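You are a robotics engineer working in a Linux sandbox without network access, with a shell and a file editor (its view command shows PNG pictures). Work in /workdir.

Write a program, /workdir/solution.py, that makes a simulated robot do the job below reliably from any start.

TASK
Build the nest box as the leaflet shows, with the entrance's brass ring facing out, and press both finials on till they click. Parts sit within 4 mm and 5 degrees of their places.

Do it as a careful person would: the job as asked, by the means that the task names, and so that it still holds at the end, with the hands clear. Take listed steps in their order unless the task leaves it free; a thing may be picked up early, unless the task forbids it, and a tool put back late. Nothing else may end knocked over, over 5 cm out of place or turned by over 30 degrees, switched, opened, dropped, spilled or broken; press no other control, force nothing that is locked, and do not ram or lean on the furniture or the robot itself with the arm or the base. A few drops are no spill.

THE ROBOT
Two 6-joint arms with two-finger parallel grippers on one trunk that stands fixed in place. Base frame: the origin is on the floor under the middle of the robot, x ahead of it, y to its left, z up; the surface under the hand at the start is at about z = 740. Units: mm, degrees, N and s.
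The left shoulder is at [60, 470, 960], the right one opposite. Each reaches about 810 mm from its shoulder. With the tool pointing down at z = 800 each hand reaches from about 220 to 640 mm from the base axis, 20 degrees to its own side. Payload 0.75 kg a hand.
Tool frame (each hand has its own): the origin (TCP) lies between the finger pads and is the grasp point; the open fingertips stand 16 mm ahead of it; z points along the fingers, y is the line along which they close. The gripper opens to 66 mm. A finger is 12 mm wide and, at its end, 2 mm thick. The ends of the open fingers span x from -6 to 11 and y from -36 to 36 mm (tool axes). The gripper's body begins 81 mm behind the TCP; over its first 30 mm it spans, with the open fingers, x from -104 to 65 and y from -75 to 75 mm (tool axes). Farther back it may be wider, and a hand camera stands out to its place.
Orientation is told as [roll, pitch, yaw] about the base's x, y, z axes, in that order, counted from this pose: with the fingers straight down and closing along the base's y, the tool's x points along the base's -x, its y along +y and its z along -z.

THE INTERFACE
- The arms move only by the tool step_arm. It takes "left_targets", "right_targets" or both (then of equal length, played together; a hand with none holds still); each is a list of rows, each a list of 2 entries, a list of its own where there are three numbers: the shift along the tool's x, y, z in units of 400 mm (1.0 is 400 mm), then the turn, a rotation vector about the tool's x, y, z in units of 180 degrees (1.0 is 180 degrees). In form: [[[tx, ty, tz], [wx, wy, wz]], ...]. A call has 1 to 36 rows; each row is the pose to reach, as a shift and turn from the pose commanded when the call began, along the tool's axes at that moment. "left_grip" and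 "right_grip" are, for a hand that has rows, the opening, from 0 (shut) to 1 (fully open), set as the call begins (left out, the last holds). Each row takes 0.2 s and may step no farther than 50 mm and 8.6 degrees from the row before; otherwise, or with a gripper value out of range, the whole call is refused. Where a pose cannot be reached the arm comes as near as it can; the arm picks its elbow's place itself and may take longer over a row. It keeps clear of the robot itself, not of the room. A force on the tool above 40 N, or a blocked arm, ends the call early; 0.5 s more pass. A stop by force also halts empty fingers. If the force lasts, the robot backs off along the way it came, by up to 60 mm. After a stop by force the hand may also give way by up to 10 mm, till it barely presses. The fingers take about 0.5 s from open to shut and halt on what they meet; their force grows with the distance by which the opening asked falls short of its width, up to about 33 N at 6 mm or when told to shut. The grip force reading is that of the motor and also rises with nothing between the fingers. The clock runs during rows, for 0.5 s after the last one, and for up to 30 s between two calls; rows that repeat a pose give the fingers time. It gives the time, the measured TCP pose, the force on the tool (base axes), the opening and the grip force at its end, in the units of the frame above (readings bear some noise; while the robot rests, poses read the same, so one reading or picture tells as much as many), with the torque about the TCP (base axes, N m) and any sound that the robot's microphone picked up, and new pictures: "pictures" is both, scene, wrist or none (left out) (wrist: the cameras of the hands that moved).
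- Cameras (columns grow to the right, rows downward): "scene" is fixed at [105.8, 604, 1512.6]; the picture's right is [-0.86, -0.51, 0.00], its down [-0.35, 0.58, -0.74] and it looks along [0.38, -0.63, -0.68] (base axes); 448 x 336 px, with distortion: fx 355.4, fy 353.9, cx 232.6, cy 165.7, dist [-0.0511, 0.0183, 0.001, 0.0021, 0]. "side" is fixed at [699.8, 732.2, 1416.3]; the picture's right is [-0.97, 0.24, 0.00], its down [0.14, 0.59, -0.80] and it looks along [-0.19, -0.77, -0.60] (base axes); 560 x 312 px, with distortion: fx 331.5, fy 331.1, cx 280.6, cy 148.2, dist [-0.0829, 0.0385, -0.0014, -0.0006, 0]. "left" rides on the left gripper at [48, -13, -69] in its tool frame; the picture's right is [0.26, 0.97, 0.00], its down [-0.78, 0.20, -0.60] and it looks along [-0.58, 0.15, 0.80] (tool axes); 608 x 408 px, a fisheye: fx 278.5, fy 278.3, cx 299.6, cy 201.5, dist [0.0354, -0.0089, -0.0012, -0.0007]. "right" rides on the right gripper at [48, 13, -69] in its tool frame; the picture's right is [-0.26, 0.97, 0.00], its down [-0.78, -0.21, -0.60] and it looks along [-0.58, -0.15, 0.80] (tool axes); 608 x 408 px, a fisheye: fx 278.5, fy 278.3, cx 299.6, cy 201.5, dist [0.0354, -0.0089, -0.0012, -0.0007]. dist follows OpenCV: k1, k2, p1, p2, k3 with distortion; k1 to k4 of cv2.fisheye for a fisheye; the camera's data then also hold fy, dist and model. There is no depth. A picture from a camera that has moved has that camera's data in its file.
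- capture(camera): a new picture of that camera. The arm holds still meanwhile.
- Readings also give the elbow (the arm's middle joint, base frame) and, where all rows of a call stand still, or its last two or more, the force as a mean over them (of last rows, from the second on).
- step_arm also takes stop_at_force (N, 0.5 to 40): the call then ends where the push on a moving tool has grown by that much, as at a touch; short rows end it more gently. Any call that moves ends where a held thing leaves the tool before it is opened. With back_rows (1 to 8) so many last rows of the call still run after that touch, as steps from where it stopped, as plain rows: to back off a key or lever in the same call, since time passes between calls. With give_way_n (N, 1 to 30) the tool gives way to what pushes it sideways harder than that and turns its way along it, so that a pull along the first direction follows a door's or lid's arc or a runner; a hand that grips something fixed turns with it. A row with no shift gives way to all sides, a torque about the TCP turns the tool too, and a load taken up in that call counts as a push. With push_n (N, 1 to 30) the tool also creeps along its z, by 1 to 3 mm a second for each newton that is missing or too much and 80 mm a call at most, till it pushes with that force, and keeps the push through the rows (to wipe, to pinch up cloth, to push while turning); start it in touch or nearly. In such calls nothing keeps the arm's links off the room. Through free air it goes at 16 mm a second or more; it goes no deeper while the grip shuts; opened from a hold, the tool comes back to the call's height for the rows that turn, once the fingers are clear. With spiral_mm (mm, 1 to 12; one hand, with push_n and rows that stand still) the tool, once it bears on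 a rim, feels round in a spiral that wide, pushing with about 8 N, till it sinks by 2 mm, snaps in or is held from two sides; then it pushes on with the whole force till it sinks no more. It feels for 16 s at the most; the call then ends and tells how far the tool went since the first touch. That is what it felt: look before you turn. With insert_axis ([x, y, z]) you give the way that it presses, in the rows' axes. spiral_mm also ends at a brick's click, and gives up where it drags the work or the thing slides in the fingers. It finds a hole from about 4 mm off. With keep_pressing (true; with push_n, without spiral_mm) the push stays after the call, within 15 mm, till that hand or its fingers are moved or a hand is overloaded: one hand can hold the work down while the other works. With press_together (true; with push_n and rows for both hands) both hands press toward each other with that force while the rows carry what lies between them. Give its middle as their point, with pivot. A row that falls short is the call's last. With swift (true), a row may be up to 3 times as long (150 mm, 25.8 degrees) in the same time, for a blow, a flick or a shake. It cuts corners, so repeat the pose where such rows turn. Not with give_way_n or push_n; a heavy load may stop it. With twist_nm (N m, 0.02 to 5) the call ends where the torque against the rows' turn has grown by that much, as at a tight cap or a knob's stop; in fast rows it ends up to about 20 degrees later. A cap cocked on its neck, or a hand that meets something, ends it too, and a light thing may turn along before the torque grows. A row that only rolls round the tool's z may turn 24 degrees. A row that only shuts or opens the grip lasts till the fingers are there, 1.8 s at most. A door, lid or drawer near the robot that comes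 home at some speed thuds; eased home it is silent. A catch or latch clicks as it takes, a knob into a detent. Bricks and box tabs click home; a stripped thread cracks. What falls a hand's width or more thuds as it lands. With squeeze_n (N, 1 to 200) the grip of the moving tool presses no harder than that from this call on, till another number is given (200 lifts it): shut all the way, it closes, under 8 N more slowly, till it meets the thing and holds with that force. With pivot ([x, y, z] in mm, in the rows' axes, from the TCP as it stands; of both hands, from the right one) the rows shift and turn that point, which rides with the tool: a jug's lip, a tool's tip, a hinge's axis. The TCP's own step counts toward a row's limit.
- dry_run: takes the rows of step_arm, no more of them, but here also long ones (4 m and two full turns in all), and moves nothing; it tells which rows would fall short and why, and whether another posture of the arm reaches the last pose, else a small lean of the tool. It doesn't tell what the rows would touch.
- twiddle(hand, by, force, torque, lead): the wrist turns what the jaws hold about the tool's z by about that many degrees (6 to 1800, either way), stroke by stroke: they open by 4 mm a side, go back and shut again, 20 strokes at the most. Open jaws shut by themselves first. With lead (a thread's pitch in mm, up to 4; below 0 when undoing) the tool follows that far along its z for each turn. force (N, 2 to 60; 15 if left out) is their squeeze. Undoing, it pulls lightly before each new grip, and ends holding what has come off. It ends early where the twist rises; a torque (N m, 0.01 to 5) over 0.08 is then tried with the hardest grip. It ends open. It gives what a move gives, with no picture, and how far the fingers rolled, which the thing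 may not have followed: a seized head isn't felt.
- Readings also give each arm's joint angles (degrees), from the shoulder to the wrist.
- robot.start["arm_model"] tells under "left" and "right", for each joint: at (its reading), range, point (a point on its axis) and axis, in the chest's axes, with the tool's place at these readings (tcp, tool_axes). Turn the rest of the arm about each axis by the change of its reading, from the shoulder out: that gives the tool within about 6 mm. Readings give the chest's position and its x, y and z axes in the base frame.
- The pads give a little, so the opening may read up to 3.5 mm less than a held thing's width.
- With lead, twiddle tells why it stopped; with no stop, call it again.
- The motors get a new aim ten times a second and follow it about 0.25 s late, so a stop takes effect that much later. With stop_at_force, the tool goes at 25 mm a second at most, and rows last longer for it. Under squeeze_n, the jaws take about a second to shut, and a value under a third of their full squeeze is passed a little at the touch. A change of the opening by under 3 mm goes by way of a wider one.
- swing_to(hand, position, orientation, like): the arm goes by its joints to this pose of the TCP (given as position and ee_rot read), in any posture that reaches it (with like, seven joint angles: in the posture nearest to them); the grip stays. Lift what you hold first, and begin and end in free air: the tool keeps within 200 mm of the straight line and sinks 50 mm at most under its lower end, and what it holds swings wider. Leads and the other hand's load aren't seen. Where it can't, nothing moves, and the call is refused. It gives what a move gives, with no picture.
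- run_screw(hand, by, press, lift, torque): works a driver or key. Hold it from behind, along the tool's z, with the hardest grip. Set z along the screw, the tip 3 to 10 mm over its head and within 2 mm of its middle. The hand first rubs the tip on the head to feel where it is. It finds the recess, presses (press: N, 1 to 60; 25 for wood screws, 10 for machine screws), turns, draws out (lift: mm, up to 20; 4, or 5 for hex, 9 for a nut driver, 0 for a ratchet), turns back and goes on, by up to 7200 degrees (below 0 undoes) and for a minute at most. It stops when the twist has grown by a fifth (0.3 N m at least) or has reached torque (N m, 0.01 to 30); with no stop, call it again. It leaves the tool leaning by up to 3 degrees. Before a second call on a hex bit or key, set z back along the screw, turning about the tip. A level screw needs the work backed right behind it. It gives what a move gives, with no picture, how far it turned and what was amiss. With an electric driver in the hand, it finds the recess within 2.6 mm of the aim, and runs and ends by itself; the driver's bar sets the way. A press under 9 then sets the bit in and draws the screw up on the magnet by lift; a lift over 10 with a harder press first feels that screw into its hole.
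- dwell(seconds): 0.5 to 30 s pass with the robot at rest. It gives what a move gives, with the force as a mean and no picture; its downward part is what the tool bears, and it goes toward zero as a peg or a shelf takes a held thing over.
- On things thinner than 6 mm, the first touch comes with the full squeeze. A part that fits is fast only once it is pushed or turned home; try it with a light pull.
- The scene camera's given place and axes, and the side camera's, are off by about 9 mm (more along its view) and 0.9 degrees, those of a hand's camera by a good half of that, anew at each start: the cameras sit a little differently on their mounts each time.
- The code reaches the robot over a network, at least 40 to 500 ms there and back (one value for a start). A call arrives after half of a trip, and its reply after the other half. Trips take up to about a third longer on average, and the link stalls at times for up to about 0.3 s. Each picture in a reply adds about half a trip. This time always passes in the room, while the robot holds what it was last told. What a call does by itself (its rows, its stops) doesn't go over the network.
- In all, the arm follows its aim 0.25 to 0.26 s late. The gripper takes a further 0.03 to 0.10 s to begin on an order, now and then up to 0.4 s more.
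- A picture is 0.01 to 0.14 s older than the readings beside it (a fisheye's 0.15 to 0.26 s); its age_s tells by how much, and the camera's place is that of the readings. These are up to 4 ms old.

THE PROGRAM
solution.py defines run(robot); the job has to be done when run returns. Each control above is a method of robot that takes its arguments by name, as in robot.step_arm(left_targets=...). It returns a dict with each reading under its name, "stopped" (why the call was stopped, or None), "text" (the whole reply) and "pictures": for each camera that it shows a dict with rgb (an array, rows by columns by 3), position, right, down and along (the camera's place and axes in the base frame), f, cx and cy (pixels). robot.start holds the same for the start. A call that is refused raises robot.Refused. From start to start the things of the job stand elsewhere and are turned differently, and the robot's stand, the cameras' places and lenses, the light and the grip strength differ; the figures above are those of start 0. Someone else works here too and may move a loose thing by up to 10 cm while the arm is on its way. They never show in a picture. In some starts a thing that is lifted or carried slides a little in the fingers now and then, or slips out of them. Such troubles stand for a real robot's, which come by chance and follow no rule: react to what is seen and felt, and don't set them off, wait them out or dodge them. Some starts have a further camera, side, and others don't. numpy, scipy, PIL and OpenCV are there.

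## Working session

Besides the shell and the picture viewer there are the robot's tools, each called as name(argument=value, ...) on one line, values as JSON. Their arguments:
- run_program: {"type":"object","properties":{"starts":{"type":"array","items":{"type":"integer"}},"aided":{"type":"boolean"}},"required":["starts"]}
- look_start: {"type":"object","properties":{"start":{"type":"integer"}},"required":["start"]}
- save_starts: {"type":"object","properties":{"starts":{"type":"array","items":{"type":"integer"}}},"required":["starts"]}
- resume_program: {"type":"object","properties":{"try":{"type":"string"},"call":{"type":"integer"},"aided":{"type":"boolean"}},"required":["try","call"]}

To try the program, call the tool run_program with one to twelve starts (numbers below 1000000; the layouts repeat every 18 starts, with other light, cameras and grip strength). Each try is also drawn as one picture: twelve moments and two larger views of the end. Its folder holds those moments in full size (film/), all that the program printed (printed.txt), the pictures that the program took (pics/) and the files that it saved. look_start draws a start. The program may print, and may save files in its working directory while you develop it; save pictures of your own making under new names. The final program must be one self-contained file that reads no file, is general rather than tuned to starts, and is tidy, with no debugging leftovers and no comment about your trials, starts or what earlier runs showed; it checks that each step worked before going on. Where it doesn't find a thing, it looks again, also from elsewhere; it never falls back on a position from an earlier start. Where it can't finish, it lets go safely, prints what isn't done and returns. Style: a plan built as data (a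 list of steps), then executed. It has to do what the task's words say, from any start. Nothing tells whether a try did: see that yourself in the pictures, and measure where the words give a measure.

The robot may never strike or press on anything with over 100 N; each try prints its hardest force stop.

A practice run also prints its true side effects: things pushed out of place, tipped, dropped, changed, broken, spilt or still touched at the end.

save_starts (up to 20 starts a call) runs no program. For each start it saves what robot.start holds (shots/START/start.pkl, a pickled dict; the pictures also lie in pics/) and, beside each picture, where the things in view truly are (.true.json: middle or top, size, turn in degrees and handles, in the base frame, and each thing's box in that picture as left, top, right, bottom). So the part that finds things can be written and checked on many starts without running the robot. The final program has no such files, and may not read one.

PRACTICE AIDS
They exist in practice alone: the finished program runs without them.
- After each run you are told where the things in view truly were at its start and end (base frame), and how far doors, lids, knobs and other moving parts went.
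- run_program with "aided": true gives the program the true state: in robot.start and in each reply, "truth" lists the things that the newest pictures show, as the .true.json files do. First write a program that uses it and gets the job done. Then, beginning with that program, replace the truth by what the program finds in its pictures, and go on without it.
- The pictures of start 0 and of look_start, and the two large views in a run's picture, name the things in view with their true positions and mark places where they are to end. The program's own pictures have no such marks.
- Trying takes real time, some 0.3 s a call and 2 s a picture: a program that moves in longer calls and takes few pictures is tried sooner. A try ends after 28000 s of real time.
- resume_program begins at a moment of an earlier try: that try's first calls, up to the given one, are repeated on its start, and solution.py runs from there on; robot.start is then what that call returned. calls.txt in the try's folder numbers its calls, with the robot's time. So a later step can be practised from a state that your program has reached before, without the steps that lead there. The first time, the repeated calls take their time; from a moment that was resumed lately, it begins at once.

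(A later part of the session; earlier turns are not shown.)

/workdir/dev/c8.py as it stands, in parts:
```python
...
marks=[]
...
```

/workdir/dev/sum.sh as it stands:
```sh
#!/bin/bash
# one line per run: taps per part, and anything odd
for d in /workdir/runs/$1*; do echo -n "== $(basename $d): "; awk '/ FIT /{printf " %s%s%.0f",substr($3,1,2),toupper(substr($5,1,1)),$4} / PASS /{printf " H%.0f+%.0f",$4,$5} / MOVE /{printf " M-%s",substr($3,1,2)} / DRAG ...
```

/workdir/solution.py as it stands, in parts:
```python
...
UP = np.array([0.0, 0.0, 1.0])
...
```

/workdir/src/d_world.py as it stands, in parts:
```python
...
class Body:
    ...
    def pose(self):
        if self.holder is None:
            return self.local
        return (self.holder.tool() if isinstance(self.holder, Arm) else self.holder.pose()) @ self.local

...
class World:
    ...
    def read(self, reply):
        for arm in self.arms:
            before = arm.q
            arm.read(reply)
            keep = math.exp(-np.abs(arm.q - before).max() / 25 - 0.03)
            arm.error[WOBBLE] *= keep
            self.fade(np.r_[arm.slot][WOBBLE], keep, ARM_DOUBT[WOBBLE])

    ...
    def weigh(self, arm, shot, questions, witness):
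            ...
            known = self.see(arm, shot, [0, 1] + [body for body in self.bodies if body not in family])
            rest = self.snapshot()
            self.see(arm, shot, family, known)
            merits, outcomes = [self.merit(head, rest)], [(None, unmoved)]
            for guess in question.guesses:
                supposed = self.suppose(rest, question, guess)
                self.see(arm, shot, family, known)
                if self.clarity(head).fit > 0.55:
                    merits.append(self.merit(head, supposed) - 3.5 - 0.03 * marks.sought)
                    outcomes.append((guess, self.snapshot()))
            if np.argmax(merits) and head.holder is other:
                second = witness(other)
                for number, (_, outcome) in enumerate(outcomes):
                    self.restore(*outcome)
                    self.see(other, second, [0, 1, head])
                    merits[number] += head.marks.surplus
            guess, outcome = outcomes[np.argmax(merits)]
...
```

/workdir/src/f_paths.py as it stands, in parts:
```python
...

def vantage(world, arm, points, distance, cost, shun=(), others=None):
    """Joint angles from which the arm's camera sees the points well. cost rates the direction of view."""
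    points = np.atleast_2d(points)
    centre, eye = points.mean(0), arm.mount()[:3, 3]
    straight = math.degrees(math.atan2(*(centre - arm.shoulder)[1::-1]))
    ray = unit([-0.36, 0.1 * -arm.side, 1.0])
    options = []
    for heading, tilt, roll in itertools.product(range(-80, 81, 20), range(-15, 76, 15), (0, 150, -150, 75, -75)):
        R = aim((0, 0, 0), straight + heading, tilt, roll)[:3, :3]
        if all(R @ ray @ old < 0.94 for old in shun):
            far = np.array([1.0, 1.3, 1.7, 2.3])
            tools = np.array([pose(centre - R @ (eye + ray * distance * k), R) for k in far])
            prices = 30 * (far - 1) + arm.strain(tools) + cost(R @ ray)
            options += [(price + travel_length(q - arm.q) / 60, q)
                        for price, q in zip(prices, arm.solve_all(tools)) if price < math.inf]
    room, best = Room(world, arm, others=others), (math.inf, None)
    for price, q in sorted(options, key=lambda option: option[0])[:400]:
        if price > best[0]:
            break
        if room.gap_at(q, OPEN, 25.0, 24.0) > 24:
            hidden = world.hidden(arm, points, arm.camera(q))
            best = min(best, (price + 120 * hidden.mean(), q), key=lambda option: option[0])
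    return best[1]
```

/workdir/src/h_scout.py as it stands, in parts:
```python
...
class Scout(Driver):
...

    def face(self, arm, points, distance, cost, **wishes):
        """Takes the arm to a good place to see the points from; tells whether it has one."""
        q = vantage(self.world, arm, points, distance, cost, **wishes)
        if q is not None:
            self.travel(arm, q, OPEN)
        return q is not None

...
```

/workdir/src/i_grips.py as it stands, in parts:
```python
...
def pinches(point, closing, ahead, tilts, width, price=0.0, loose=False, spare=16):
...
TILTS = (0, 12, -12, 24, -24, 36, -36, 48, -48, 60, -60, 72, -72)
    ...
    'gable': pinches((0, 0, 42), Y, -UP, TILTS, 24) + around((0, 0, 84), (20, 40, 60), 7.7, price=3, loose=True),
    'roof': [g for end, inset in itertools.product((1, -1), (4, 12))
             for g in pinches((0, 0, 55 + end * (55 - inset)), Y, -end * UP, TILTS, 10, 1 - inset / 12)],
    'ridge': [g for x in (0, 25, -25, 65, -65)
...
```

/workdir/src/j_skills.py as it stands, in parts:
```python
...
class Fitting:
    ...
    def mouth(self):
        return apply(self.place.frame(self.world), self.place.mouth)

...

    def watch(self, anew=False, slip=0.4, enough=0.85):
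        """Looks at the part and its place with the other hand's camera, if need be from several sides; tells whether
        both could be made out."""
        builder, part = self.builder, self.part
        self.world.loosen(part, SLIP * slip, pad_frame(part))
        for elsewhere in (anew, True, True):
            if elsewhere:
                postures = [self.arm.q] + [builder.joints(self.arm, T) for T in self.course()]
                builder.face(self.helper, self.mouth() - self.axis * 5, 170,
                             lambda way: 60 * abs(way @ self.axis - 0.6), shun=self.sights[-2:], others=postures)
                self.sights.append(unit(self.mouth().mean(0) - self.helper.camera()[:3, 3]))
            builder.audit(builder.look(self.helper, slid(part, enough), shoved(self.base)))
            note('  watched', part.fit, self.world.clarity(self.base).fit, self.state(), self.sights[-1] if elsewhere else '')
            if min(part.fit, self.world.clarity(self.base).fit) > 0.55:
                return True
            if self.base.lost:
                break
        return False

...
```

```bash
cd /workdir/runs; grep -n -B14 -A12 "left the fingers" 019_start60/notes.txt | cut -c1-170; grep -l "left the fingers" 01[6-9]*/notes.txt; grep -h -B1 "left the fingers" 01[6-9]*/notes.txt | cut -c1-200
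```

```text
333-451   tap [-0.3  6.8  0.8  0.  -0.1  0. ] IN
334-452   in -1.0 [-0.3  3.6  1.4  0.4  0.  -0.4] [ 15.7 -13.8  -1.1]
335-453   push 4 [-0.2  0.8  3.4  0.1  0.1 -0.9] [ 2.5 -7.1  3.7] 9.3
336-455   watched 0.96 0.93 [ 0.6  1.8  1.   0.2  0.2 -0.6] 
337-455   seated [ 0.6  1.8  1.   0.2  0.2 -0.6] True True
338-458 DONE 0.82 255 1.23 -0.1 [-0.2 -0.1  1.1  0.1  0.2 -0.3]
339-458 STEP 14
340-458 KEPT k14 time 1210.3
341-458 PASS right 7.63 1.85 [ 300.    0. 1049.] [ 0.6  0.  -0.8] [-0.4  0.  -0.9]
342-460   sighted 0.67 413 [-0.  0.  0. -0.  0. -0.]
343-462   at grip 1.34 -0.41
344-463   width 44.7 32.4
345-465   held 0.72 [-1.1  0.1 -0.4  0.2  0.2 -0.3] 44.7
346-467   ! stopped in row 13 (right hand): the held thing left the tool; the commanded pose is now the measured one {}
347:467 TROUBLE the ridge left the fingers
348-471 PASS right 2.15 1.85 [ 300.    0. 1049.] [-0.6  0.  -0.8] [ 0.4  0.  -0.9]
349-473   sighted 0.8 419 [ 0.4  0.4  0.   0.  -0.  -0.1]
350-475   at grip 2.59 -0.06
351-476   at grip 1.1 0.59
352-477   width 44.6 32.2
353-479   held 0.72 [-0.3  0.1 -1.   0.6  0.5  0. ] 44.6
354-482   held 0.72 [-0.2  0.1 -1.3  0.7  0.5 -0. ] 44.6
355-484   sighted 0.69 366 [-0.4 -0.2  0.9  0.2 -0.3 -0.1]
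356-486   at grip 2.08 1.35
357-487   at grip 0.84 1.1
358-488   width 44.4 32.2
359-494   held 0.63 [-1.2  0.1 -2.2  0.6  0.2  0.1] 44.4
019_start60/notes.txt
467   ! stopped in row 13 (right hand): the held thing left the tool; the commanded pose is now the measured one {}
467 TROUBLE the ridge left the fingers
```

```bash
cd /workdir/src; python - <<'EOF'
s=open('d_world.py').read()
s=s.replace("- 3.5 - 0.03 * marks.sought","- 2 - 0.03 * marks.sought")
open('d_world.py','w').write(s)
s=open('i_grips.py').read()
s=s.replace("""itertools.product((1, -1), (4, 12))
             for g in pinches((0, 0, 55 + end * (55 - inset)), Y, -end * UP, TILTS, 10, 1 - inset / 12)],""","""itertools.product((1, -1), (5, 14, 24))
             for g in pinches((0, 0, 55 + end * (55 - inset)), Y, -end * UP, TILTS, 10, 2 - inset / 12)],""")
open('i_grips.py','w').write(s)
s=open('j_skills.py').read()
s=s.replace("""    def watch(self, anew""","""    def view_cost(self, way):
        \"\"\"The best view is a slanting one, and does not take a wall edge on.\"\"\"
        edge_on = max(0.0, 0.35 - abs(way @ self.part.pose()[:3, 1])) if self.place.depth > 100 else 0
        return 60 * (abs(way @ self.axis - 0.6) + edge_on)

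    def watch(self, anew""")
s=s.replace("""                builder.face(self.helper, self.mouth() - self.axis * 5, 170,
                             lambda way: 60 * abs(way @ self.axis - 0.6), shun=self.sights[-2:], others=postures)
""","""                builder.face(self.helper, self.mouth() - self.axis * 5, 170, self.view_cost, self.sights[-2:], postures)
""")
open('j_skills.py','w').write(s)
s=open('h_scout.py').read()
s=s.replace("def face(self, arm, points, distance, cost, **wishes):","def face(self, arm, points, distance, cost, shun=(), others=None):").replace("vantage(self.world, arm, points, distance, cost, **wishes)","vantage(self.world, arm, points, distance, cost, shun, others)")
open('h_scout.py','w').write(s)
s=open('f_paths.py').read()
s=s.replace("def vantage(world, arm, points, distance, cost, shun=(), others=None):","def vantage(world, arm, points, distance, cost, shun, others):")
s=s.replace('''cost rates the direction of view."""''','''cost rates the direction of view; shun lists
    directions to avoid, and others the other arm's postures."""''')
open('f_paths.py','w').write(s)
EOF
cd ../dev; ./mk.sh; cat allfake.sh; time ./allfake.sh 0 7 9 17; python c8.py 019_start71
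```

```text
#!/bin/bash
cd /workdir/dev; mkdir -p /tmp/fk
printf "%s\n" "$@" | xargs -P2 -I{} sh -c 'python fake.py {} > /tmp/fk/{}.txt 2>&1'
for k in "$@"; do echo -n "$k: "; cat /tmp/fk/start$k/notes.txt /tmp/fk/$k.txt | awk '/SITE/{printf "%s%s%s ",$3,$4,$5} /DRAG/{printf "D%.0f ",$4} / MOVE /{printf "M-%s%.0f ",substr($3,1,2),$5} / PASS /{printf "H%.0f+%.0f ",$4,$5} /FIT/{printf "%s%s%.0f ",substr($3,1,1),toupper(substr($5,1,1)),$4} /KEPT last/{printf "t %.0f ",$5} /^real/{printf "cpu %s ",$4} /^pics/{printf "%s",$0} /TROUBLE|^FAILED/{printf "<%s> ",substr($0,1,60)} END{print ""}'; done
0: [375.35.] M-pe0 D1 pL2 pL0 pL1 pL2 wL8 wL6 wL0 eL0 pR1 gR2 M-ga4 gR1 rR0 H1+3 H4+2 fR2 fR1 t 946 cpu 76 pics 120
7: [365.45.] M-ga0 M-pe0 M-fi1 M-fi0 D1 pL1 pL0 pL0 pL1 wL5 wL2 wL0 eL0 pR2 gR2 gR1 rR0 H1+3 H13+1 fL1 fL0 t 1009 cpu 130 pics 128
9: [375.-10.] M-pe1 D0 H4+8 pL1 pL2 pL3 H8+1 wL10 wL1 eL1 pL1 gR2 gR7 rR0 H1+3 rR3 fR1 t 927 cpu 128 pics 112
17: [375.35.] M-pe0 D0 pL2 pL0 pL1 pL2 wL8 wL6 wL0 eL0 pR1 gR6 M-ga5 gR1 rR0 H1+3 H3+3 fR2 t 902 cpu 76 pics 114
019_start71 [-6.  2. -0.] [] [(array([ 862., -157.]), 13)] 54
     wh 0.53/0.21 wo 1.00/0.56 wo 0.88/0.58 te 0.97/0.67 wh 0.97/0.72 wo 1.00/0.40 wo 0.93/0.41 re 1.00/0.81 re 1.00/0.75 wo 0.99/0.54
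real	3m32.007s
user	6m45.536s
sys	0m5.106s
```

```bash
cd /workdir; mkdir bak/src20; cp src/*.py bak/src20/; ls bak/src19
```

```text
a_head.py
b_shape.py
c_kin.py
d_world.py
e_find.py
f_paths.py
g_drive.py
h_scout.py
i_grips.py
j_skills.py
k_plan.py
```

run_program(starts=[45,71,72,73,75,76,77,78,79,80,82,83], aided=true)

```text
start 45: the program ran to its end; ended at 1551 s after 498 calls; force stops 0; side effects: none; picture: runs/020_start45/film.png
truly, at the start (base frame, mm): mortised floor board middle [534.0, -32.0, 749.0], turned 105.0 degrees; grooved post middle [427.0, 115.0, 828.0], turned -90.0 degrees; grooved post middle [493.0, 115.0, 828.0], turned 90.0 degrees; grooved post middle [558.0, 115.0, 828.0], turned 0.0 degrees; grooved post middle [622.0, 115.0, 828.0], turned -90.0 degrees; entrance wall middle [510.0, 205.0, 817.0], turned 0.0 degrees; plain wall middle [510.0, 255.0, 817.0], turned 0.0 degrees; plain wall middle [510.0, 305.0, 817.0], turned 0.0 degrees; plain wall middle [510.0, 355.0, 817.0], turned 0.0 degrees; walnut perch middle [393.0, 16.0, 746.0], turned -70.0 degrees; pine gable middle [543.0, -232.0, 791.0], turned -107.0 degrees; pine gable middle [644.0, -247.0, 791.0], turned -106.0 degrees; teal roof board middle [540.0, -385.0, 803.0], turned -3.0 degrees; teal roof board middle [540.0, -435.0, 803.0], turned -3.0 degrees; white ridge bar middle [438.0, -243.0, 751.0], turned -96.0 degrees; red finial middle [352.0, -211.0, 756.0], turned 58.0 degrees
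truly, at the end (base frame, mm): mortised floor board middle [385.0, -14.0, 749.0], turned 84.0 degrees; grooved post middle [434.0, -75.0, 826.0], turned 84.0 degrees; grooved post middle [447.0, 36.0, 826.0], turned 174.0 degrees; grooved post middle [323.0, -63.0, 826.0], turned -6.0 degrees; grooved post middle [335.0, 48.0, 826.0], turned -96.0 degrees; entrance wall middle [329.0, -8.0, 827.0], turned -96.0 degrees; plain wall middle [379.0, -69.0, 827.0], turned 174.0 degrees; plain wall middle [440.0, -20.0, 827.0], turned -96.0 degrees; plain wall middle [391.0, 42.0, 827.0], turned -6.0 degrees; walnut perch middle [316.0, -7.0, 817.0], turned -95.0 degrees; pine gable middle [440.0, -20.0, 949.0], turned -96.0 degrees; pine gable middle [329.0, -8.0, 950.0], turned -96.0 degrees; teal roof board middle [378.0, -71.0, 933.0], turned 84.0 degrees; teal roof board middle [391.0, 44.0, 933.0], turned 84.0 degrees; white ridge bar middle [385.0, -14.0, 980.0], turned 174.0 degrees; red finial middle [440.0, -20.0, 1008.0], turned -44.0 degrees
The nest box is built.
real 3388 cpu 370

start 71: the program ran to its end; ended at 1322 s after 474 calls; force stops 0; side effects: none; picture: runs/020_start71/film.png
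truly, at the start (base frame, mm): mortised floor board middle [489.0, 0.0, 749.0], turned 180.0 degrees; grooved post middle [427.0, 165.0, 828.0], turned -90.0 degrees; grooved post middle [493.0, 165.0, 828.0], turned 90.0 degrees; grooved post middle [558.0, 165.0, 828.0], turned 0.0 degrees; grooved post middle [622.0, 165.0, 828.0], turned -90.0 degrees; entrance wall middle [510.0, 255.0, 817.0], turned 0.0 degrees; plain wall middle [510.0, 305.0, 817.0], turned 0.0 degrees; plain wall middle [510.0, 355.0, 817.0], turned 0.0 degrees; plain wall middle [510.0, 405.0, 817.0], turned 0.0 degrees; walnut perch middle [367.0, -20.0, 746.0], turned -94.0 degrees; pine gable middle [547.0, -221.0, 791.0], turned -69.0 degrees; pine gable middle [633.0, -212.0, 791.0], turned -95.0 degrees; teal roof board middle [540.0, -335.0, 803.0], turned -3.0 degrees; teal roof board middle [540.0, -385.0, 803.0], turned -3.0 degrees; white ridge bar middle [448.0, -187.0, 751.0], turned -84.0 degrees; red finial middle [328.0, -153.0, 756.0], turned 143.0 degrees
truly, at the end (base frame, mm): mortised floor board middle [382.0, 37.0, 749.0], turned 174.0 degrees; grooved post middle [444.0, 86.0, 826.0], turned 174.0 degrees; grooved post middle [432.0, -25.0, 826.0], turned 84.0 degrees; grooved post middle [320.0, -13.0, 826.0], turned -6.0 degrees; grooved post middle [332.0, 98.0, 826.0], turned -96.0 degrees; entrance wall middle [327.0, 43.0, 827.0], turned -96.0 degrees; plain wall middle [376.0, -19.0, 827.0], turned -6.0 degrees; plain wall middle [388.0, 92.0, 827.0], turned -6.0 degrees; plain wall middle [438.0, 31.0, 827.0], turned 84.0 degrees; walnut perch middle [313.0, 44.0, 817.0], turned -95.0 degrees; pine gable middle [437.0, 31.0, 949.0], turned 84.0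 degrees; pine gable middle [326.0, 43.0, 949.0], turned -96.0 degrees; teal roof board middle [388.0, 94.0, 933.0], turned 84.0 degrees; teal roof board middle [375.0, -21.0, 933.0], turned 84.0 degrees; white ridge bar middle [381.0, 36.0, 980.0], turned -6.0 degrees; red finial middle [326.0, 43.0, 1008.0], turned 30.0 degrees
The nest box is built.
real 2981 cpu 305

start 72: the program ran to its end; ended at 1371 s after 485 calls; force stops 0; side effects: none; picture: runs/020_start72/film.png
truly, at the start (base frame, mm): mortised floor board middle [560.0, 15.0, 749.0], turned -86.0 degrees; grooved post middle [427.0, 165.0, 828.0], turned -90.0 degrees; grooved post middle [492.0, 165.0, 828.0], turned 90.0 degrees; grooved post middle [557.0, 165.0, 828.0], turned 0.0 degrees; grooved post middle [622.0, 165.0, 828.0], turned -90.0 degrees; entrance wall middle [510.0, 255.0, 817.0], turned 0.0 degrees; plain wall middle [510.0, 305.0, 817.0], turned 0.0 degrees; plain wall middle [510.0, 355.0, 817.0], turned 0.0 degrees; plain wall middle [510.0, 405.0, 817.0], turned 0.0 degrees; walnut perch middle [410.0, -64.0, 746.0], turned -82.0 degrees; pine gable middle [545.0, -169.0, 791.0], turned -86.0 degrees; pine gable middle [624.0, -224.0, 791.0], turned -83.0 degrees; teal roof board middle [540.0, -335.0, 803.0], turned -3.0 degrees; teal roof board middle [540.0, -385.0, 803.0], turned -3.0 degrees; white ridge bar middle [405.0, -160.0, 751.0], turned -171.0 degrees; red finial middle [678.0, -300.0, 756.0], turned -51.0 degrees
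truly, at the end (base frame, mm): mortised floor board middle [389.0, 32.0, 749.0], turned -95.0 degrees; grooved post middle [450.0, 83.0, 826.0], turned 175.0 degrees; grooved post middle [441.0, -29.0, 826.0], turned 86.0 degrees; grooved post middle [329.0, -20.0, 826.0], turned -5.0 degrees; grooved post middle [338.0, 92.0, 826.0], turned -95.0 degrees; entrance wall middle [334.0, 37.0, 827.0], turned -95.0 degrees; plain wall middle [385.0, -24.0, 827.0], turned -4.0 degrees; plain wall middle [445.0, 28.0, 827.0], turned -95.0 degrees; plain wall middle [394.0, 88.0, 827.0], turned 176.0 degrees; walnut perch middle [320.0, 38.0, 817.0], turned -93.0 degrees; pine gable middle [445.0, 27.0, 950.0], turned -95.0 degrees; pine gable middle [333.0, 36.0, 950.0], turned -94.0 degrees; teal roof board middle [393.0, 89.0, 933.0], turned 86.0 degrees; teal roof board middle [384.0, -26.0, 933.0], turned 86.0 degrees; white ridge bar middle [389.0, 32.0, 980.0], turned -5.0 degrees; red finial middle [333.0, 36.0, 1008.0], turned -5.0 degrees
The nest box is built.
real 3267 cpu 364

start 73: the program ran to its end; ended at 1456 s after 522 calls; force stops 0; side effects: none; picture: runs/020_start73/film.png
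truly, at the start (base frame, mm): mortised floor board middle [530.0, 131.0, 749.0], turned -89.0 degrees; grooved post middle [327.0, 265.0, 828.0], turned -90.0 degrees; grooved post middle [393.0, 265.0, 828.0], turned 90.0 degrees; grooved post middle [458.0, 265.0, 828.0], turned 0.0 degrees; grooved post middle [522.0, 265.0, 828.0], turned -90.0 degrees; entrance wall middle [410.0, 355.0, 817.0], turned 0.0 degrees; plain wall middle [410.0, 405.0, 817.0], turned 0.0 degrees; plain wall middle [410.0, 455.0, 817.0], turned 0.0 degrees; plain wall middle [410.0, 505.0, 817.0], turned 0.0 degrees; walnut perch middle [296.0, -31.0, 746.0], turned -122.0 degrees; pine gable middle [471.0, -113.0, 791.0], turned -89.0 degrees; pine gable middle [564.0, -104.0, 791.0], turned -66.0 degrees; teal roof board middle [440.0, -235.0, 803.0], turned -3.0 degrees; teal roof board middle [440.0, -285.0, 803.0], turned -3.0 degrees; white ridge bar middle [361.0, 106.0, 751.0], turned 98.0 degrees; red finial middle [290.0, 27.0, 756.0], turned 86.0 degrees
truly, at the end (base frame, mm): mortised floor board middle [375.0, 56.0, 749.0], turned -96.0 degrees; grooved post middle [425.0, -5.0, 826.0], turned 84.0 degrees; grooved post middle [314.0, 6.0, 826.0], turned -6.0 degrees; grooved post middle [325.0, 118.0, 826.0], turned -96.0 degrees; grooved post middle [437.0, 106.0, 826.0], turned 174.0 degrees; entrance wall middle [320.0, 63.0, 827.0], turned -96.0 degrees; plain wall middle [431.0, 51.0, 827.0], turned 84.0 degrees; plain wall middle [370.0, 1.0, 827.0], turned 174.0 degrees; plain wall middle [381.0, 112.0, 827.0], turned -6.0 degrees; walnut perch middle [306.0, 64.0, 817.0], turned -95.0 degrees; pine gable middle [431.0, 51.0, 949.0], turned -96.0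 degrees; pine gable middle [320.0, 63.0, 950.0], turned 84.0 degrees; teal roof board middle [381.0, 114.0, 933.0], turned 84.0 degrees; teal roof board middle [369.0, -1.0, 933.0], turned 84.0 degrees; white ridge bar middle [376.0, 57.0, 980.0], turned 174.0 degrees; red finial middle [320.0, 63.0, 1008.0], turned 77.0 degrees
The nest box is built.
real 3280 cpu 393

start 75: the program ran to its end; ended at 1661 s after 573 calls; force stops 0; side effects: none; picture: runs/020_start75/film.png
truly, at the start (base frame, mm): mortised floor board middle [564.0, 160.0, 749.0], turned -7.0 degrees; grooved post middle [377.0, 315.0, 828.0], turned -90.0 degrees; grooved post middle [443.0, 315.0, 828.0], turned 90.0 degrees; grooved post middle [508.0, 315.0, 828.0], turned 0.0 degrees; grooved post middle [572.0, 315.0, 828.0], turned -90.0 degrees; entrance wall middle [460.0, 405.0, 817.0], turned 0.0 degrees; plain wall middle [460.0, 455.0, 817.0], turned 0.0 degrees; plain wall middle [460.0, 505.0, 817.0], turned 0.0 degrees; plain wall middle [460.0, 555.0, 817.0], turned 0.0 degrees; walnut perch middle [338.0, 176.0, 746.0], turned -114.0 degrees; pine gable middle [447.0, -18.0, 791.0], turned -94.0 degrees; pine gable middle [587.0, -74.0, 791.0], turned -115.0 degrees; teal roof board middle [490.0, -185.0, 803.0], turned -3.0 degrees; teal roof board middle [490.0, -235.0, 803.0], turned -3.0 degrees; white ridge bar middle [359.0, -59.0, 751.0], turned -89.0 degrees; red finial middle [399.0, 127.0, 756.0], turned 102.0 degrees
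truly, at the end (base frame, mm): mortised floor board middle [375.0, 54.0, 749.0], turned -5.0 degrees; grooved post middle [426.0, -6.0, 826.0], turned 85.0 degrees; grooved post middle [435.0, 105.0, 826.0], turned 175.0 degrees; grooved post middle [314.0, 3.0, 826.0], turned -5.0 degrees; grooved post middle [324.0, 115.0, 826.0], turned -95.0 degrees; entrance wall middle [319.0, 60.0, 827.0], turned -95.0 degrees; plain wall middle [370.0, -2.0, 827.0], turned 175.0 degrees; plain wall middle [430.0, 50.0, 827.0], turned 85.0 degrees; plain wall middle [380.0, 110.0, 827.0], turned -5.0 degrees; walnut perch middle [306.0, 61.0, 817.0], turned -94.0 degrees; pine gable middle [431.0, 50.0, 950.0], turned -95.0 degrees; pine gable middle [319.0, 59.0, 950.0], turned -95.0 degrees; teal roof board middle [370.0, -3.0, 933.0], turned 85.0 degrees; teal roof board middle [380.0, 112.0, 933.0], turned 85.0 degrees; white ridge bar middle [375.0, 54.0, 980.0], turned -5.0 degrees; red finial middle [431.0, 50.0, 1008.0], turned -163.0 degrees
The nest box is built.
real 3728 cpu 448

start 76: the program ran to its end; ended at 1460 s after 501 calls; force stops 0; side effects: none; picture: runs/020_start76/film.png
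truly, at the start (base frame, mm): mortised floor board middle [539.0, 56.0, 749.0], turned -173.0 degrees; grooved post middle [477.0, 215.0, 828.0], turned -90.0 degrees; grooved post middle [543.0, 215.0, 828.0], turned 90.0 degrees; grooved post middle [608.0, 215.0, 828.0], turned 0.0 degrees; grooved post middle [672.0, 215.0, 828.0], turned -90.0 degrees; entrance wall middle [560.0, 305.0, 817.0], turned 0.0 degrees; plain wall middle [560.0, 355.0, 817.0], turned 0.0 degrees; plain wall middle [560.0, 405.0, 817.0], turned 0.0 degrees; plain wall middle [560.0, 455.0, 817.0], turned 0.0 degrees; walnut perch middle [398.0, 77.0, 746.0], turned -92.0 degrees; pine gable middle [564.0, -161.0, 791.0], turned -90.0 degrees; pine gable middle [633.0, -164.0, 791.0], turned -96.0 degrees; teal roof board middle [590.0, -285.0, 803.0], turned -3.0 degrees; teal roof board middle [590.0, -335.0, 803.0], turned -3.0 degrees; white ridge bar middle [728.0, -436.0, 751.0], turned 13.0 degrees; red finial middle [462.0, -113.0, 756.0], turned -47.0 degrees
truly, at the end (base frame, mm): mortised floor board middle [428.0, 53.0, 749.0], turned 176.0 degrees; grooved post middle [487.0, 106.0, 826.0], turned 176.0 degrees; grooved post middle [480.0, -6.0, 826.0], turned 86.0 degrees; grooved post middle [368.0, 1.0, 826.0], turned -4.0 degrees; grooved post middle [375.0, 113.0, 826.0], turned -94.0 degrees; entrance wall middle [372.0, 57.0, 827.0], turned -94.0 degrees; plain wall middle [425.0, -3.0, 827.0], turned -4.0 degrees; plain wall middle [484.0, 50.0, 827.0], turned -94.0 degrees; plain wall middle [432.0, 109.0, 827.0], turned -4.0 degrees; walnut perch middle [358.0, 58.0, 817.0], turned -92.0 degrees; pine gable middle [484.0, 50.0, 949.0], turned -94.0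 degrees; pine gable middle [372.0, 58.0, 950.0], turned 86.0 degrees; teal roof board middle [424.0, -4.0, 933.0], turned 86.0 degrees; teal roof board middle [431.0, 112.0, 933.0], turned 86.0 degrees; white ridge bar middle [428.0, 53.0, 980.0], turned 176.0 degrees; red finial middle [372.0, 58.0, 1008.0], turned -105.0 degrees
The nest box is built.
real 3369 cpu 414

start 77: the program ran to its end; ended at 1686 s after 594 calls; force stops 0; side effects: none; picture: runs/020_start77/film.png
truly, at the start (base frame, mm): mortised floor board middle [517.0, 137.0, 749.0], turned -7.0 degrees; grooved post middle [377.0, 265.0, 828.0], turned -90.0 degrees; grooved post middle [443.0, 265.0, 828.0], turned 90.0 degrees; grooved post middle [508.0, 265.0, 828.0], turned 0.0 degrees; grooved post middle [572.0, 265.0, 828.0], turned -90.0 degrees; entrance wall middle [460.0, 355.0, 817.0], turned 0.0 degrees; plain wall middle [460.0, 405.0, 817.0], turned 0.0 degrees; plain wall middle [460.0, 455.0, 817.0], turned 0.0 degrees; plain wall middle [460.0, 505.0, 817.0], turned 0.0 degrees; walnut perch middle [342.0, 142.0, 746.0], turned -121.0 degrees; pine gable middle [483.0, -72.0, 791.0], turned -68.0 degrees; pine gable middle [590.0, -114.0, 791.0], turned -92.0 degrees; teal roof board middle [490.0, -235.0, 803.0], turned -3.0 degrees; teal roof board middle [490.0, -285.0, 803.0], turned -3.0 degrees; white ridge bar middle [401.0, -89.0, 751.0], turned -94.0 degrees; red finial middle [287.0, -64.0, 756.0], turned -150.0 degrees
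truly, at the end (base frame, mm): mortised floor board middle [374.0, 48.0, 749.0], turned -5.0 degrees; grooved post middle [425.0, -13.0, 826.0], turned 85.0 degrees; grooved post middle [435.0, 99.0, 826.0], turned 175.0 degrees; grooved post middle [313.0, -3.0, 826.0], turned -5.0 degrees; grooved post middle [323.0, 109.0, 826.0], turned -95.0 degrees; entrance wall middle [319.0, 52.0, 827.0], turned -95.0 degrees; plain wall middle [379.0, 103.0, 827.0], turned -5.0 degrees; plain wall middle [430.0, 43.0, 827.0], turned 85.0 degrees; plain wall middle [369.0, -8.0, 827.0], turned 175.0 degrees; walnut perch middle [305.0, 53.0, 817.0], turned -94.0 degrees; pine gable middle [430.0, 43.0, 950.0], turned -95.0 degrees; pine gable middle [318.0, 52.0, 950.0], turned -95.0 degrees; teal roof board middle [379.0, 105.0, 933.0], turned 85.0 degrees; teal roof board middle [369.0, -10.0, 933.0], turned 85.0 degrees; white ridge bar middle [374.0, 48.0, 980.0], turned -5.0 degrees; red finial middle [430.0, 43.0, 1008.0], turned -163.0 degrees
The nest box is built.
real 3788 cpu 451

start 78: the program ran to its end; ended at 1408 s after 545 calls; force stops 0; side effects: none; picture: runs/020_start78/film.png
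truly, at the start (base frame, mm): mortised floor board middle [485.0, 88.0, 749.0], turned 101.0 degrees; grooved post middle [377.0, 215.0, 828.0], turned -90.0 degrees; grooved post middle [443.0, 215.0, 828.0], turned 90.0 degrees; grooved post middle [508.0, 215.0, 828.0], turned 0.0 degrees; grooved post middle [572.0, 215.0, 828.0], turned -90.0 degrees; entrance wall middle [460.0, 305.0, 817.0], turned 0.0 degrees; plain wall middle [460.0, 355.0, 817.0], turned 0.0 degrees; plain wall middle [460.0, 405.0, 817.0], turned 0.0 degrees; plain wall middle [460.0, 455.0, 817.0], turned 0.0 degrees; walnut perch middle [286.0, 72.0, 746.0], turned -72.0 degrees; pine gable middle [494.0, -159.0, 791.0], turned -102.0 degrees; pine gable middle [553.0, -139.0, 791.0], turned -86.0 degrees; teal roof board middle [490.0, -285.0, 803.0], turned -3.0 degrees; teal roof board middle [490.0, -335.0, 803.0], turned -3.0 degrees; white ridge bar middle [403.0, -124.0, 751.0], turned 72.0 degrees; red finial middle [557.0, -37.0, 756.0], turned -89.0 degrees
truly, at the end (base frame, mm): mortised floor board middle [367.0, 53.0, 749.0], turned 85.0 degrees; grooved post middle [419.0, -8.0, 826.0], turned 85.0 degrees; grooved post middle [428.0, 104.0, 826.0], turned 175.0 degrees; grooved post middle [307.0, 2.0, 826.0], turned -5.0 degrees; grooved post middle [316.0, 113.0, 826.0], turned -95.0 degrees; entrance wall middle [311.0, 58.0, 827.0], turned -95.0 degrees; plain wall middle [372.0, 109.0, 827.0], turned 175.0 degrees; plain wall middle [423.0, 49.0, 827.0], turned 85.0 degrees; plain wall middle [362.0, -3.0, 827.0], turned 175.0 degrees; walnut perch middle [298.0, 59.0, 817.0], turned -93.0 degrees; pine gable middle [311.0, 57.0, 950.0], turned -95.0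 degrees; pine gable middle [423.0, 48.0, 950.0], turned -95.0 degrees; teal roof board middle [363.0, -5.0, 933.0], turned 85.0 degrees; teal roof board middle [372.0, 110.0, 933.0], turned 85.0 degrees; white ridge bar middle [367.0, 53.0, 980.0], turned 176.0 degrees; red finial middle [311.0, 57.0, 1008.0], turned -96.0 degrees
The nest box is built.
real 3411 cpu 363

start 79: the program ran to its end; ended at 1459 s after 549 calls; force stops 0; side effects: none; picture: runs/020_start79/film.png
truly, at the start (base frame, mm): mortised floor board middle [534.0, 71.0, 749.0], turned -100.0 degrees; grooved post middle [377.0, 215.0, 828.0], turned -90.0 degrees; grooved post middle [443.0, 215.0, 828.0], turned 90.0 degrees; grooved post middle [508.0, 215.0, 828.0], turned 0.0 degrees; grooved post middle [572.0, 215.0, 828.0], turned -90.0 degrees; entrance wall middle [460.0, 305.0, 817.0], turned 0.0 degrees; plain wall middle [460.0, 355.0, 817.0], turned 0.0 degrees; plain wall middle [460.0, 405.0, 817.0], turned 0.0 degrees; plain wall middle [460.0, 455.0, 817.0], turned 0.0 degrees; walnut perch middle [281.0, -9.0, 746.0], turned -88.0 degrees; pine gable middle [391.0, -23.0, 791.0], turned -105.0 degrees; pine gable middle [544.0, -152.0, 791.0], turned -116.0 degrees; teal roof board middle [490.0, -285.0, 803.0], turned -3.0 degrees; teal roof board middle [490.0, -335.0, 803.0], turned -3.0 degrees; white ridge bar middle [653.0, -135.0, 751.0], turned 76.0 degrees; red finial middle [386.0, 150.0, 756.0], turned 45.0 degrees
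truly, at the end (base frame, mm): mortised floor board middle [381.0, 46.0, 749.0], turned -95.0 degrees; grooved post middle [432.0, -15.0, 826.0], turned 84.0 degrees; grooved post middle [442.0, 97.0, 826.0], turned 175.0 degrees; grooved post middle [320.0, -4.0, 826.0], turned -6.0 degrees; grooved post middle [331.0, 108.0, 826.0], turned -96.0 degrees; entrance wall middle [326.0, 51.0, 827.0], turned -95.0 degrees; plain wall middle [387.0, 102.0, 827.0], turned -6.0 degrees; plain wall middle [437.0, 41.0, 827.0], turned 85.0 degrees; plain wall middle [376.0, -9.0, 827.0], turned 175.0 degrees; walnut perch middle [312.0, 53.0, 817.0], turned -94.0 degrees; pine gable middle [437.0, 41.0, 950.0], turned 85.0 degrees; pine gable middle [325.0, 51.0, 950.0], turned -96.0 degrees; teal roof board middle [375.0, -11.0, 933.0], turned 84.0 degrees; teal roof board middle [386.0, 104.0, 933.0], turned 84.0 degrees; white ridge bar middle [381.0, 46.0, 980.0], turned 175.0 degrees; red finial middle [437.0, 41.0, 1008.0], turned 168.0 degrees
The nest box is built.
real 3322 cpu 411

start 80: the program ran to its end; ended at 1482 s after 541 calls; force stops 0; side effects: none; picture: runs/020_start80/film.png
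truly, at the start (base frame, mm): mortised floor board middle [567.0, 66.0, 749.0], turned -13.0 degrees; grooved post middle [427.0, 215.0, 828.0], turned -90.0 degrees; grooved post middle [493.0, 215.0, 828.0], turned 90.0 degrees; grooved post middle [558.0, 215.0, 828.0], turned 0.0 degrees; grooved post middle [622.0, 215.0, 828.0], turned -90.0 degrees; entrance wall middle [510.0, 305.0, 817.0], turned 0.0 degrees; plain wall middle [510.0, 355.0, 817.0], turned 0.0 degrees; plain wall middle [510.0, 405.0, 817.0], turned 0.0 degrees; plain wall middle [510.0, 455.0, 817.0], turned 0.0 degrees; walnut perch middle [390.0, -21.0, 746.0], turned -84.0 degrees; pine gable middle [553.0, -167.0, 791.0], turned -87.0 degrees; pine gable middle [610.0, -124.0, 791.0], turned -90.0 degrees; teal roof board middle [540.0, -285.0, 803.0], turned -3.0 degrees; teal roof board middle [540.0, -335.0, 803.0], turned -3.0 degrees; white ridge bar middle [418.0, -217.0, 751.0], turned -177.0 degrees; red finial middle [438.0, 74.0, 756.0], turned 27.0 degrees
truly, at the end (base frame, mm): mortised floor board middle [384.0, 46.0, 749.0], turned -6.0 degrees; grooved post middle [434.0, -15.0, 826.0], turned 85.0 degrees; grooved post middle [445.0, 96.0, 826.0], turned 174.0 degrees; grooved post middle [323.0, -4.0, 826.0], turned -6.0 degrees; grooved post middle [333.0, 107.0, 826.0], turned -96.0 degrees; entrance wall middle [328.0, 52.0, 827.0], turned -96.0 degrees; plain wall middle [439.0, 41.0, 827.0], turned -96.0 degrees; plain wall middle [389.0, 102.0, 827.0], turned -6.0 degrees; plain wall middle [378.0, -10.0, 827.0], turned 174.0 degrees; walnut perch middle [315.0, 53.0, 817.0], turned -94.0 degrees; pine gable middle [440.0, 40.0, 950.0], turned 84.0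 degrees; pine gable middle [328.0, 52.0, 950.0], turned -96.0 degrees; teal roof board middle [378.0, -11.0, 933.0], turned 84.0 degrees; teal roof board middle [390.0, 104.0, 933.0], turned 84.0 degrees; white ridge bar middle [384.0, 46.0, 980.0], turned -6.0 degrees; red finial middle [440.0, 40.0, 1008.0], turned 0.0 degrees
The nest box is built.
real 3390 cpu 394

start 82: the program ran to its end; ended at 1229 s after 499 calls; force stops 0; side effects: none; picture: runs/020_start82/film.png
truly, at the start (base frame, mm): mortised floor board middle [434.0, 2.0, 749.0], turned -176.0 degrees; grooved post middle [377.0, 165.0, 828.0], turned -90.0 degrees; grooved post middle [442.0, 165.0, 828.0], turned 90.0 degrees; grooved post middle [507.0, 165.0, 828.0], turned 0.0 degrees; grooved post middle [572.0, 165.0, 828.0], turned -90.0 degrees; entrance wall middle [460.0, 255.0, 817.0], turned 0.0 degrees; plain wall middle [460.0, 305.0, 817.0], turned 0.0 degrees; plain wall middle [460.0, 355.0, 817.0], turned 0.0 degrees; plain wall middle [460.0, 405.0, 817.0], turned 0.0 degrees; walnut perch middle [303.0, -64.0, 746.0], turned -81.0 degrees; pine gable middle [473.0, -214.0, 791.0], turned -115.0 degrees; pine gable middle [561.0, -131.0, 791.0], turned -92.0 degrees; teal roof board middle [490.0, -335.0, 803.0], turned -3.0 degrees; teal roof board middle [490.0, -385.0, 803.0], turned -3.0 degrees; white ridge bar middle [386.0, -203.0, 751.0], turned 92.0 degrees; red finial middle [315.0, -129.0, 756.0], turned -90.0 degrees
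truly, at the end (base frame, mm): mortised floor board middle [383.0, 35.0, 749.0], turned 176.0 degrees; grooved post middle [436.0, -24.0, 826.0], turned 87.0 degrees; grooved post middle [443.0, 88.0, 826.0], turned 176.0 degrees; grooved post middle [324.0, -17.0, 826.0], turned -4.0 degrees; grooved post middle [331.0, 95.0, 826.0], turned -94.0 degrees; entrance wall middle [328.0, 39.0, 827.0], turned -94.0 degrees; plain wall middle [387.0, 91.0, 827.0], turned 177.0 degrees; plain wall middle [439.0, 32.0, 827.0], turned 86.0 degrees; plain wall middle [380.0, -21.0, 827.0], turned 176.0 degrees; walnut perch middle [314.0, 40.0, 817.0], turned -92.0 degrees; pine gable middle [327.0, 39.0, 950.0], turned 86.0 degrees; pine gable middle [439.0, 32.0, 950.0], turned -94.0 degrees; teal roof board middle [379.0, -23.0, 933.0], turned 86.0 degrees; teal roof board middle [386.0, 93.0, 933.0], turned 86.0 degrees; white ridge bar middle [383.0, 36.0, 980.0], turned 176.0 degrees; red finial middle [439.0, 32.0, 1008.0], turned 167.0 degrees
The nest box is built.
real 2957 cpu 337

start 83: the program ran to its end; ended at 1357 s after 531 calls; force stops 0; side effects: none; picture: runs/020_start83/film.png
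truly, at the start (base frame, mm): mortised floor board middle [458.0, 52.0, 749.0], turned 100.0 degrees; grooved post middle [377.0, 215.0, 828.0], turned -90.0 degrees; grooved post middle [443.0, 215.0, 828.0], turned 90.0 degrees; grooved post middle [508.0, 215.0, 828.0], turned 0.0 degrees; grooved post middle [572.0, 215.0, 828.0], turned -90.0 degrees; entrance wall middle [460.0, 305.0, 817.0], turned 0.0 degrees; plain wall middle [460.0, 355.0, 817.0], turned 0.0 degrees; plain wall middle [460.0, 405.0, 817.0], turned 0.0 degrees; plain wall middle [460.0, 455.0, 817.0], turned 0.0 degrees; walnut perch middle [355.0, -79.0, 746.0], turned -66.0 degrees; pine gable middle [443.0, -138.0, 791.0], turned -92.0 degrees; pine gable middle [589.0, -121.0, 791.0], turned -86.0 degrees; teal roof board middle [490.0, -285.0, 803.0], turned -3.0 degrees; teal roof board middle [490.0, -335.0, 803.0], turned -3.0 degrees; white ridge bar middle [325.0, -284.0, 751.0], turned 113.0 degrees; red finial middle [278.0, -36.0, 756.0], turned 121.0 degrees
truly, at the end (base frame, mm): mortised floor board middle [371.0, 49.0, 749.0], turned 86.0 degrees; grooved post middle [422.0, -11.0, 826.0], turned 86.0 degrees; grooved post middle [431.0, 101.0, 826.0], turned 176.0 degrees; grooved post middle [310.0, -2.0, 826.0], turned -4.0 degrees; grooved post middle [319.0, 110.0, 826.0], turned -94.0 degrees; entrance wall middle [315.0, 54.0, 827.0], turned -94.0 degrees; plain wall middle [375.0, 105.0, 827.0], turned 176.0 degrees; plain wall middle [426.0, 46.0, 827.0], turned 86.0 degrees; plain wall middle [366.0, -6.0, 827.0], turned 176.0 degrees; walnut perch middle [301.0, 55.0, 817.0], turned -93.0 degrees; pine gable middle [426.0, 45.0, 950.0], turned -94.0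 degrees; pine gable middle [314.0, 54.0, 950.0], turned 86.0 degrees; teal roof board middle [366.0, -8.0, 933.0], turned 86.0 degrees; teal roof board middle [374.0, 107.0, 933.0], turned 86.0 degrees; white ridge bar middle [370.0, 50.0, 980.0], turned 176.0 degrees; red finial middle [426.0, 45.0, 1008.0], turned 37.0 degrees
The nest box is built.
real 3323 cpu 421
```

```bash
cd /workdir; dev/sum.sh 020; grep -c votes runs/020*/notes.txt | tr '\n' ' '
```

```text
== 020_start45:  M-fi M-pe D H4+8 poL1 poL2 poL3 H4+5 waL11[233 0.92 4.57 -1.93] waL1 enL1 peL1 gaR2 H7+5 roR0 H1+3 riR4 fiR1* fiR1* | call 498 t 1550.7
== 020_start71:  M-pe D poL2 poL0 poL1 poL2 waL8 waL7 waL0 enL0 peR1[272 0.84 3.58 0.17] gaR6 M-ga gaR1 roR0 H1+3 H3+3 fiR2* fiR1* | call 474 t 1321.7
== 020_start72:  M-pe D poL2 poL0 poL1 poL2 waL10 waL8 waL0 enL0[260 0.28 0.76 0.76] peR1 gaR2 M-ga gaR1 roR1 H1+3[401 0.74 3.94 -0.26] H5+2 fiR2* fiR1* | call 485 t 1370.8
== 020_start73:  M-ri M-fi M-pe D poL1 poL0 poL0 poL0 waL3 waL2 waL0 enL0 peR2[308 0.89 1.77 -3.25][309 0.82 1.32 -2.19] M-ga gaR2 M-ga gaR1 roR1 H1+3 riL1 fiR2 <470 TROUBLE things are not where they were> <474 reloc finial> fiR2* fiR1* | call 522 t 1455.5
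== 020_start75:  M-ri M-ga M-fi M-fi M-pe D poL1 poL0 poL0 poL0 waL4 waL2 waL0 enL0 peL0 <344 TROUBLE no free way for the left arm> <344 TROUBLE no free way for the left arm> peL0 gaR2 M-ga gaR1 roR1 H1+3 riL1[525 0.92 1.21 -2.37] fiL1* fiR1* | call 573 t 1660.8
== 020_start76:  M-pe D poL3 poL0 poL1 poL3 waL10 waL12 waL1 enL1 peL1 M-ga gaR4 M-ga gaR1. roR2 H1+3[417 0.93 3.39 -0.14] H6+2[455 0.75 0.83 -2.92] fiR4* fiR2* | call 501 t 1459.6
== 020_start77:  M-ri M-ga M-fi M-fi M-fi M-pe D poL1 poL0. poL0 poL0 waL5 waL2 waL0 enL0 peL0 <359 TROUBLE no free way for the left arm> <359 TROUBLE no free way for the left arm> peL1[392 0.89 6.09 -0.66] gaR2 M-ga gaR1 roR1 H1+3 riL1[545 0.61 0.45 -3.72] fiL1* fiR1* | call 594 t 1686.2
== 020_start78:  M-ri M-fi M-pe D poL1 poL0 poL0 poL1 waL4 waL2[234 0.88 4.07 -0.3] waL0 enL0[292 0.98 1.62 -2.77] peL1 gaR3 gaR1 roR1 H1+3???[461 0.92 3.11 -1.55] H7+2[498 0.68 1.28 -3.55] fiL1* fiR4* | call 545 t 1408.1
== 020_start79:  M-ga M-fi M-fi <57 TROUBLE things are not where they were> <60 reloc finial> M-fi M-pe <78 TROUBLE things are not where they were> <83 reloc perch> M-pe D poL1 poL0 poL0 poL1 waL4 waL2 waL0 enL0 peR3? gaR3 gaR1 roR1 H1+3 H13+1 <462 TROUBLE the ridge left the fingers> H13+2 fiL1* fiL0* | call 549 t 1458.8
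== 020_start80:  M-fi M-fi M-pe D poL2 poL0. poL0 poL1 waL7 waL5 waL0 enL0 peR3 M-ga gaR2. M-ga gaR1 roR1 H1+3 H4+2 fiL1* fiR1* | call 541 t 1482.2
== 020_start82:  M-fi M-pe D poL1. poL0 poL0 poL1 waL6 waL2 waL0[247 0.84 4.89 -1.02] enL0 peR1? gaR2 gaR3 roR0 H1+3[414 0.96 3.09 -0.46] H3+3 fiR2* fiR1* | call 499 t 1228.9
== 020_start83:  M-fi M-pe D poL1. poL0. poL0? poL1 waL5 waL2 waL0 enL0 peR2 gaR3 M-ga gaR1[391 0.85 3.12 -0.68] roR0 H1+3 H3+2 fiR2* fiR1* | call 531 t 1356.9
runs/020_start45/notes.txt:1 runs/020_start71/notes.txt:1 runs/020_start72/notes.txt:1 runs/020_start73/notes.txt:1 runs/020_start75/notes.txt:1 runs/020_start76/notes.txt:1 runs/020_start77/notes.txt:2 runs/020_start78/notes.txt:1 runs/020_start79/notes.txt:1 runs/020_start80/notes.txt:1 runs/020_start82/notes.txt:1 runs/020_start83/notes.txt:1 
```

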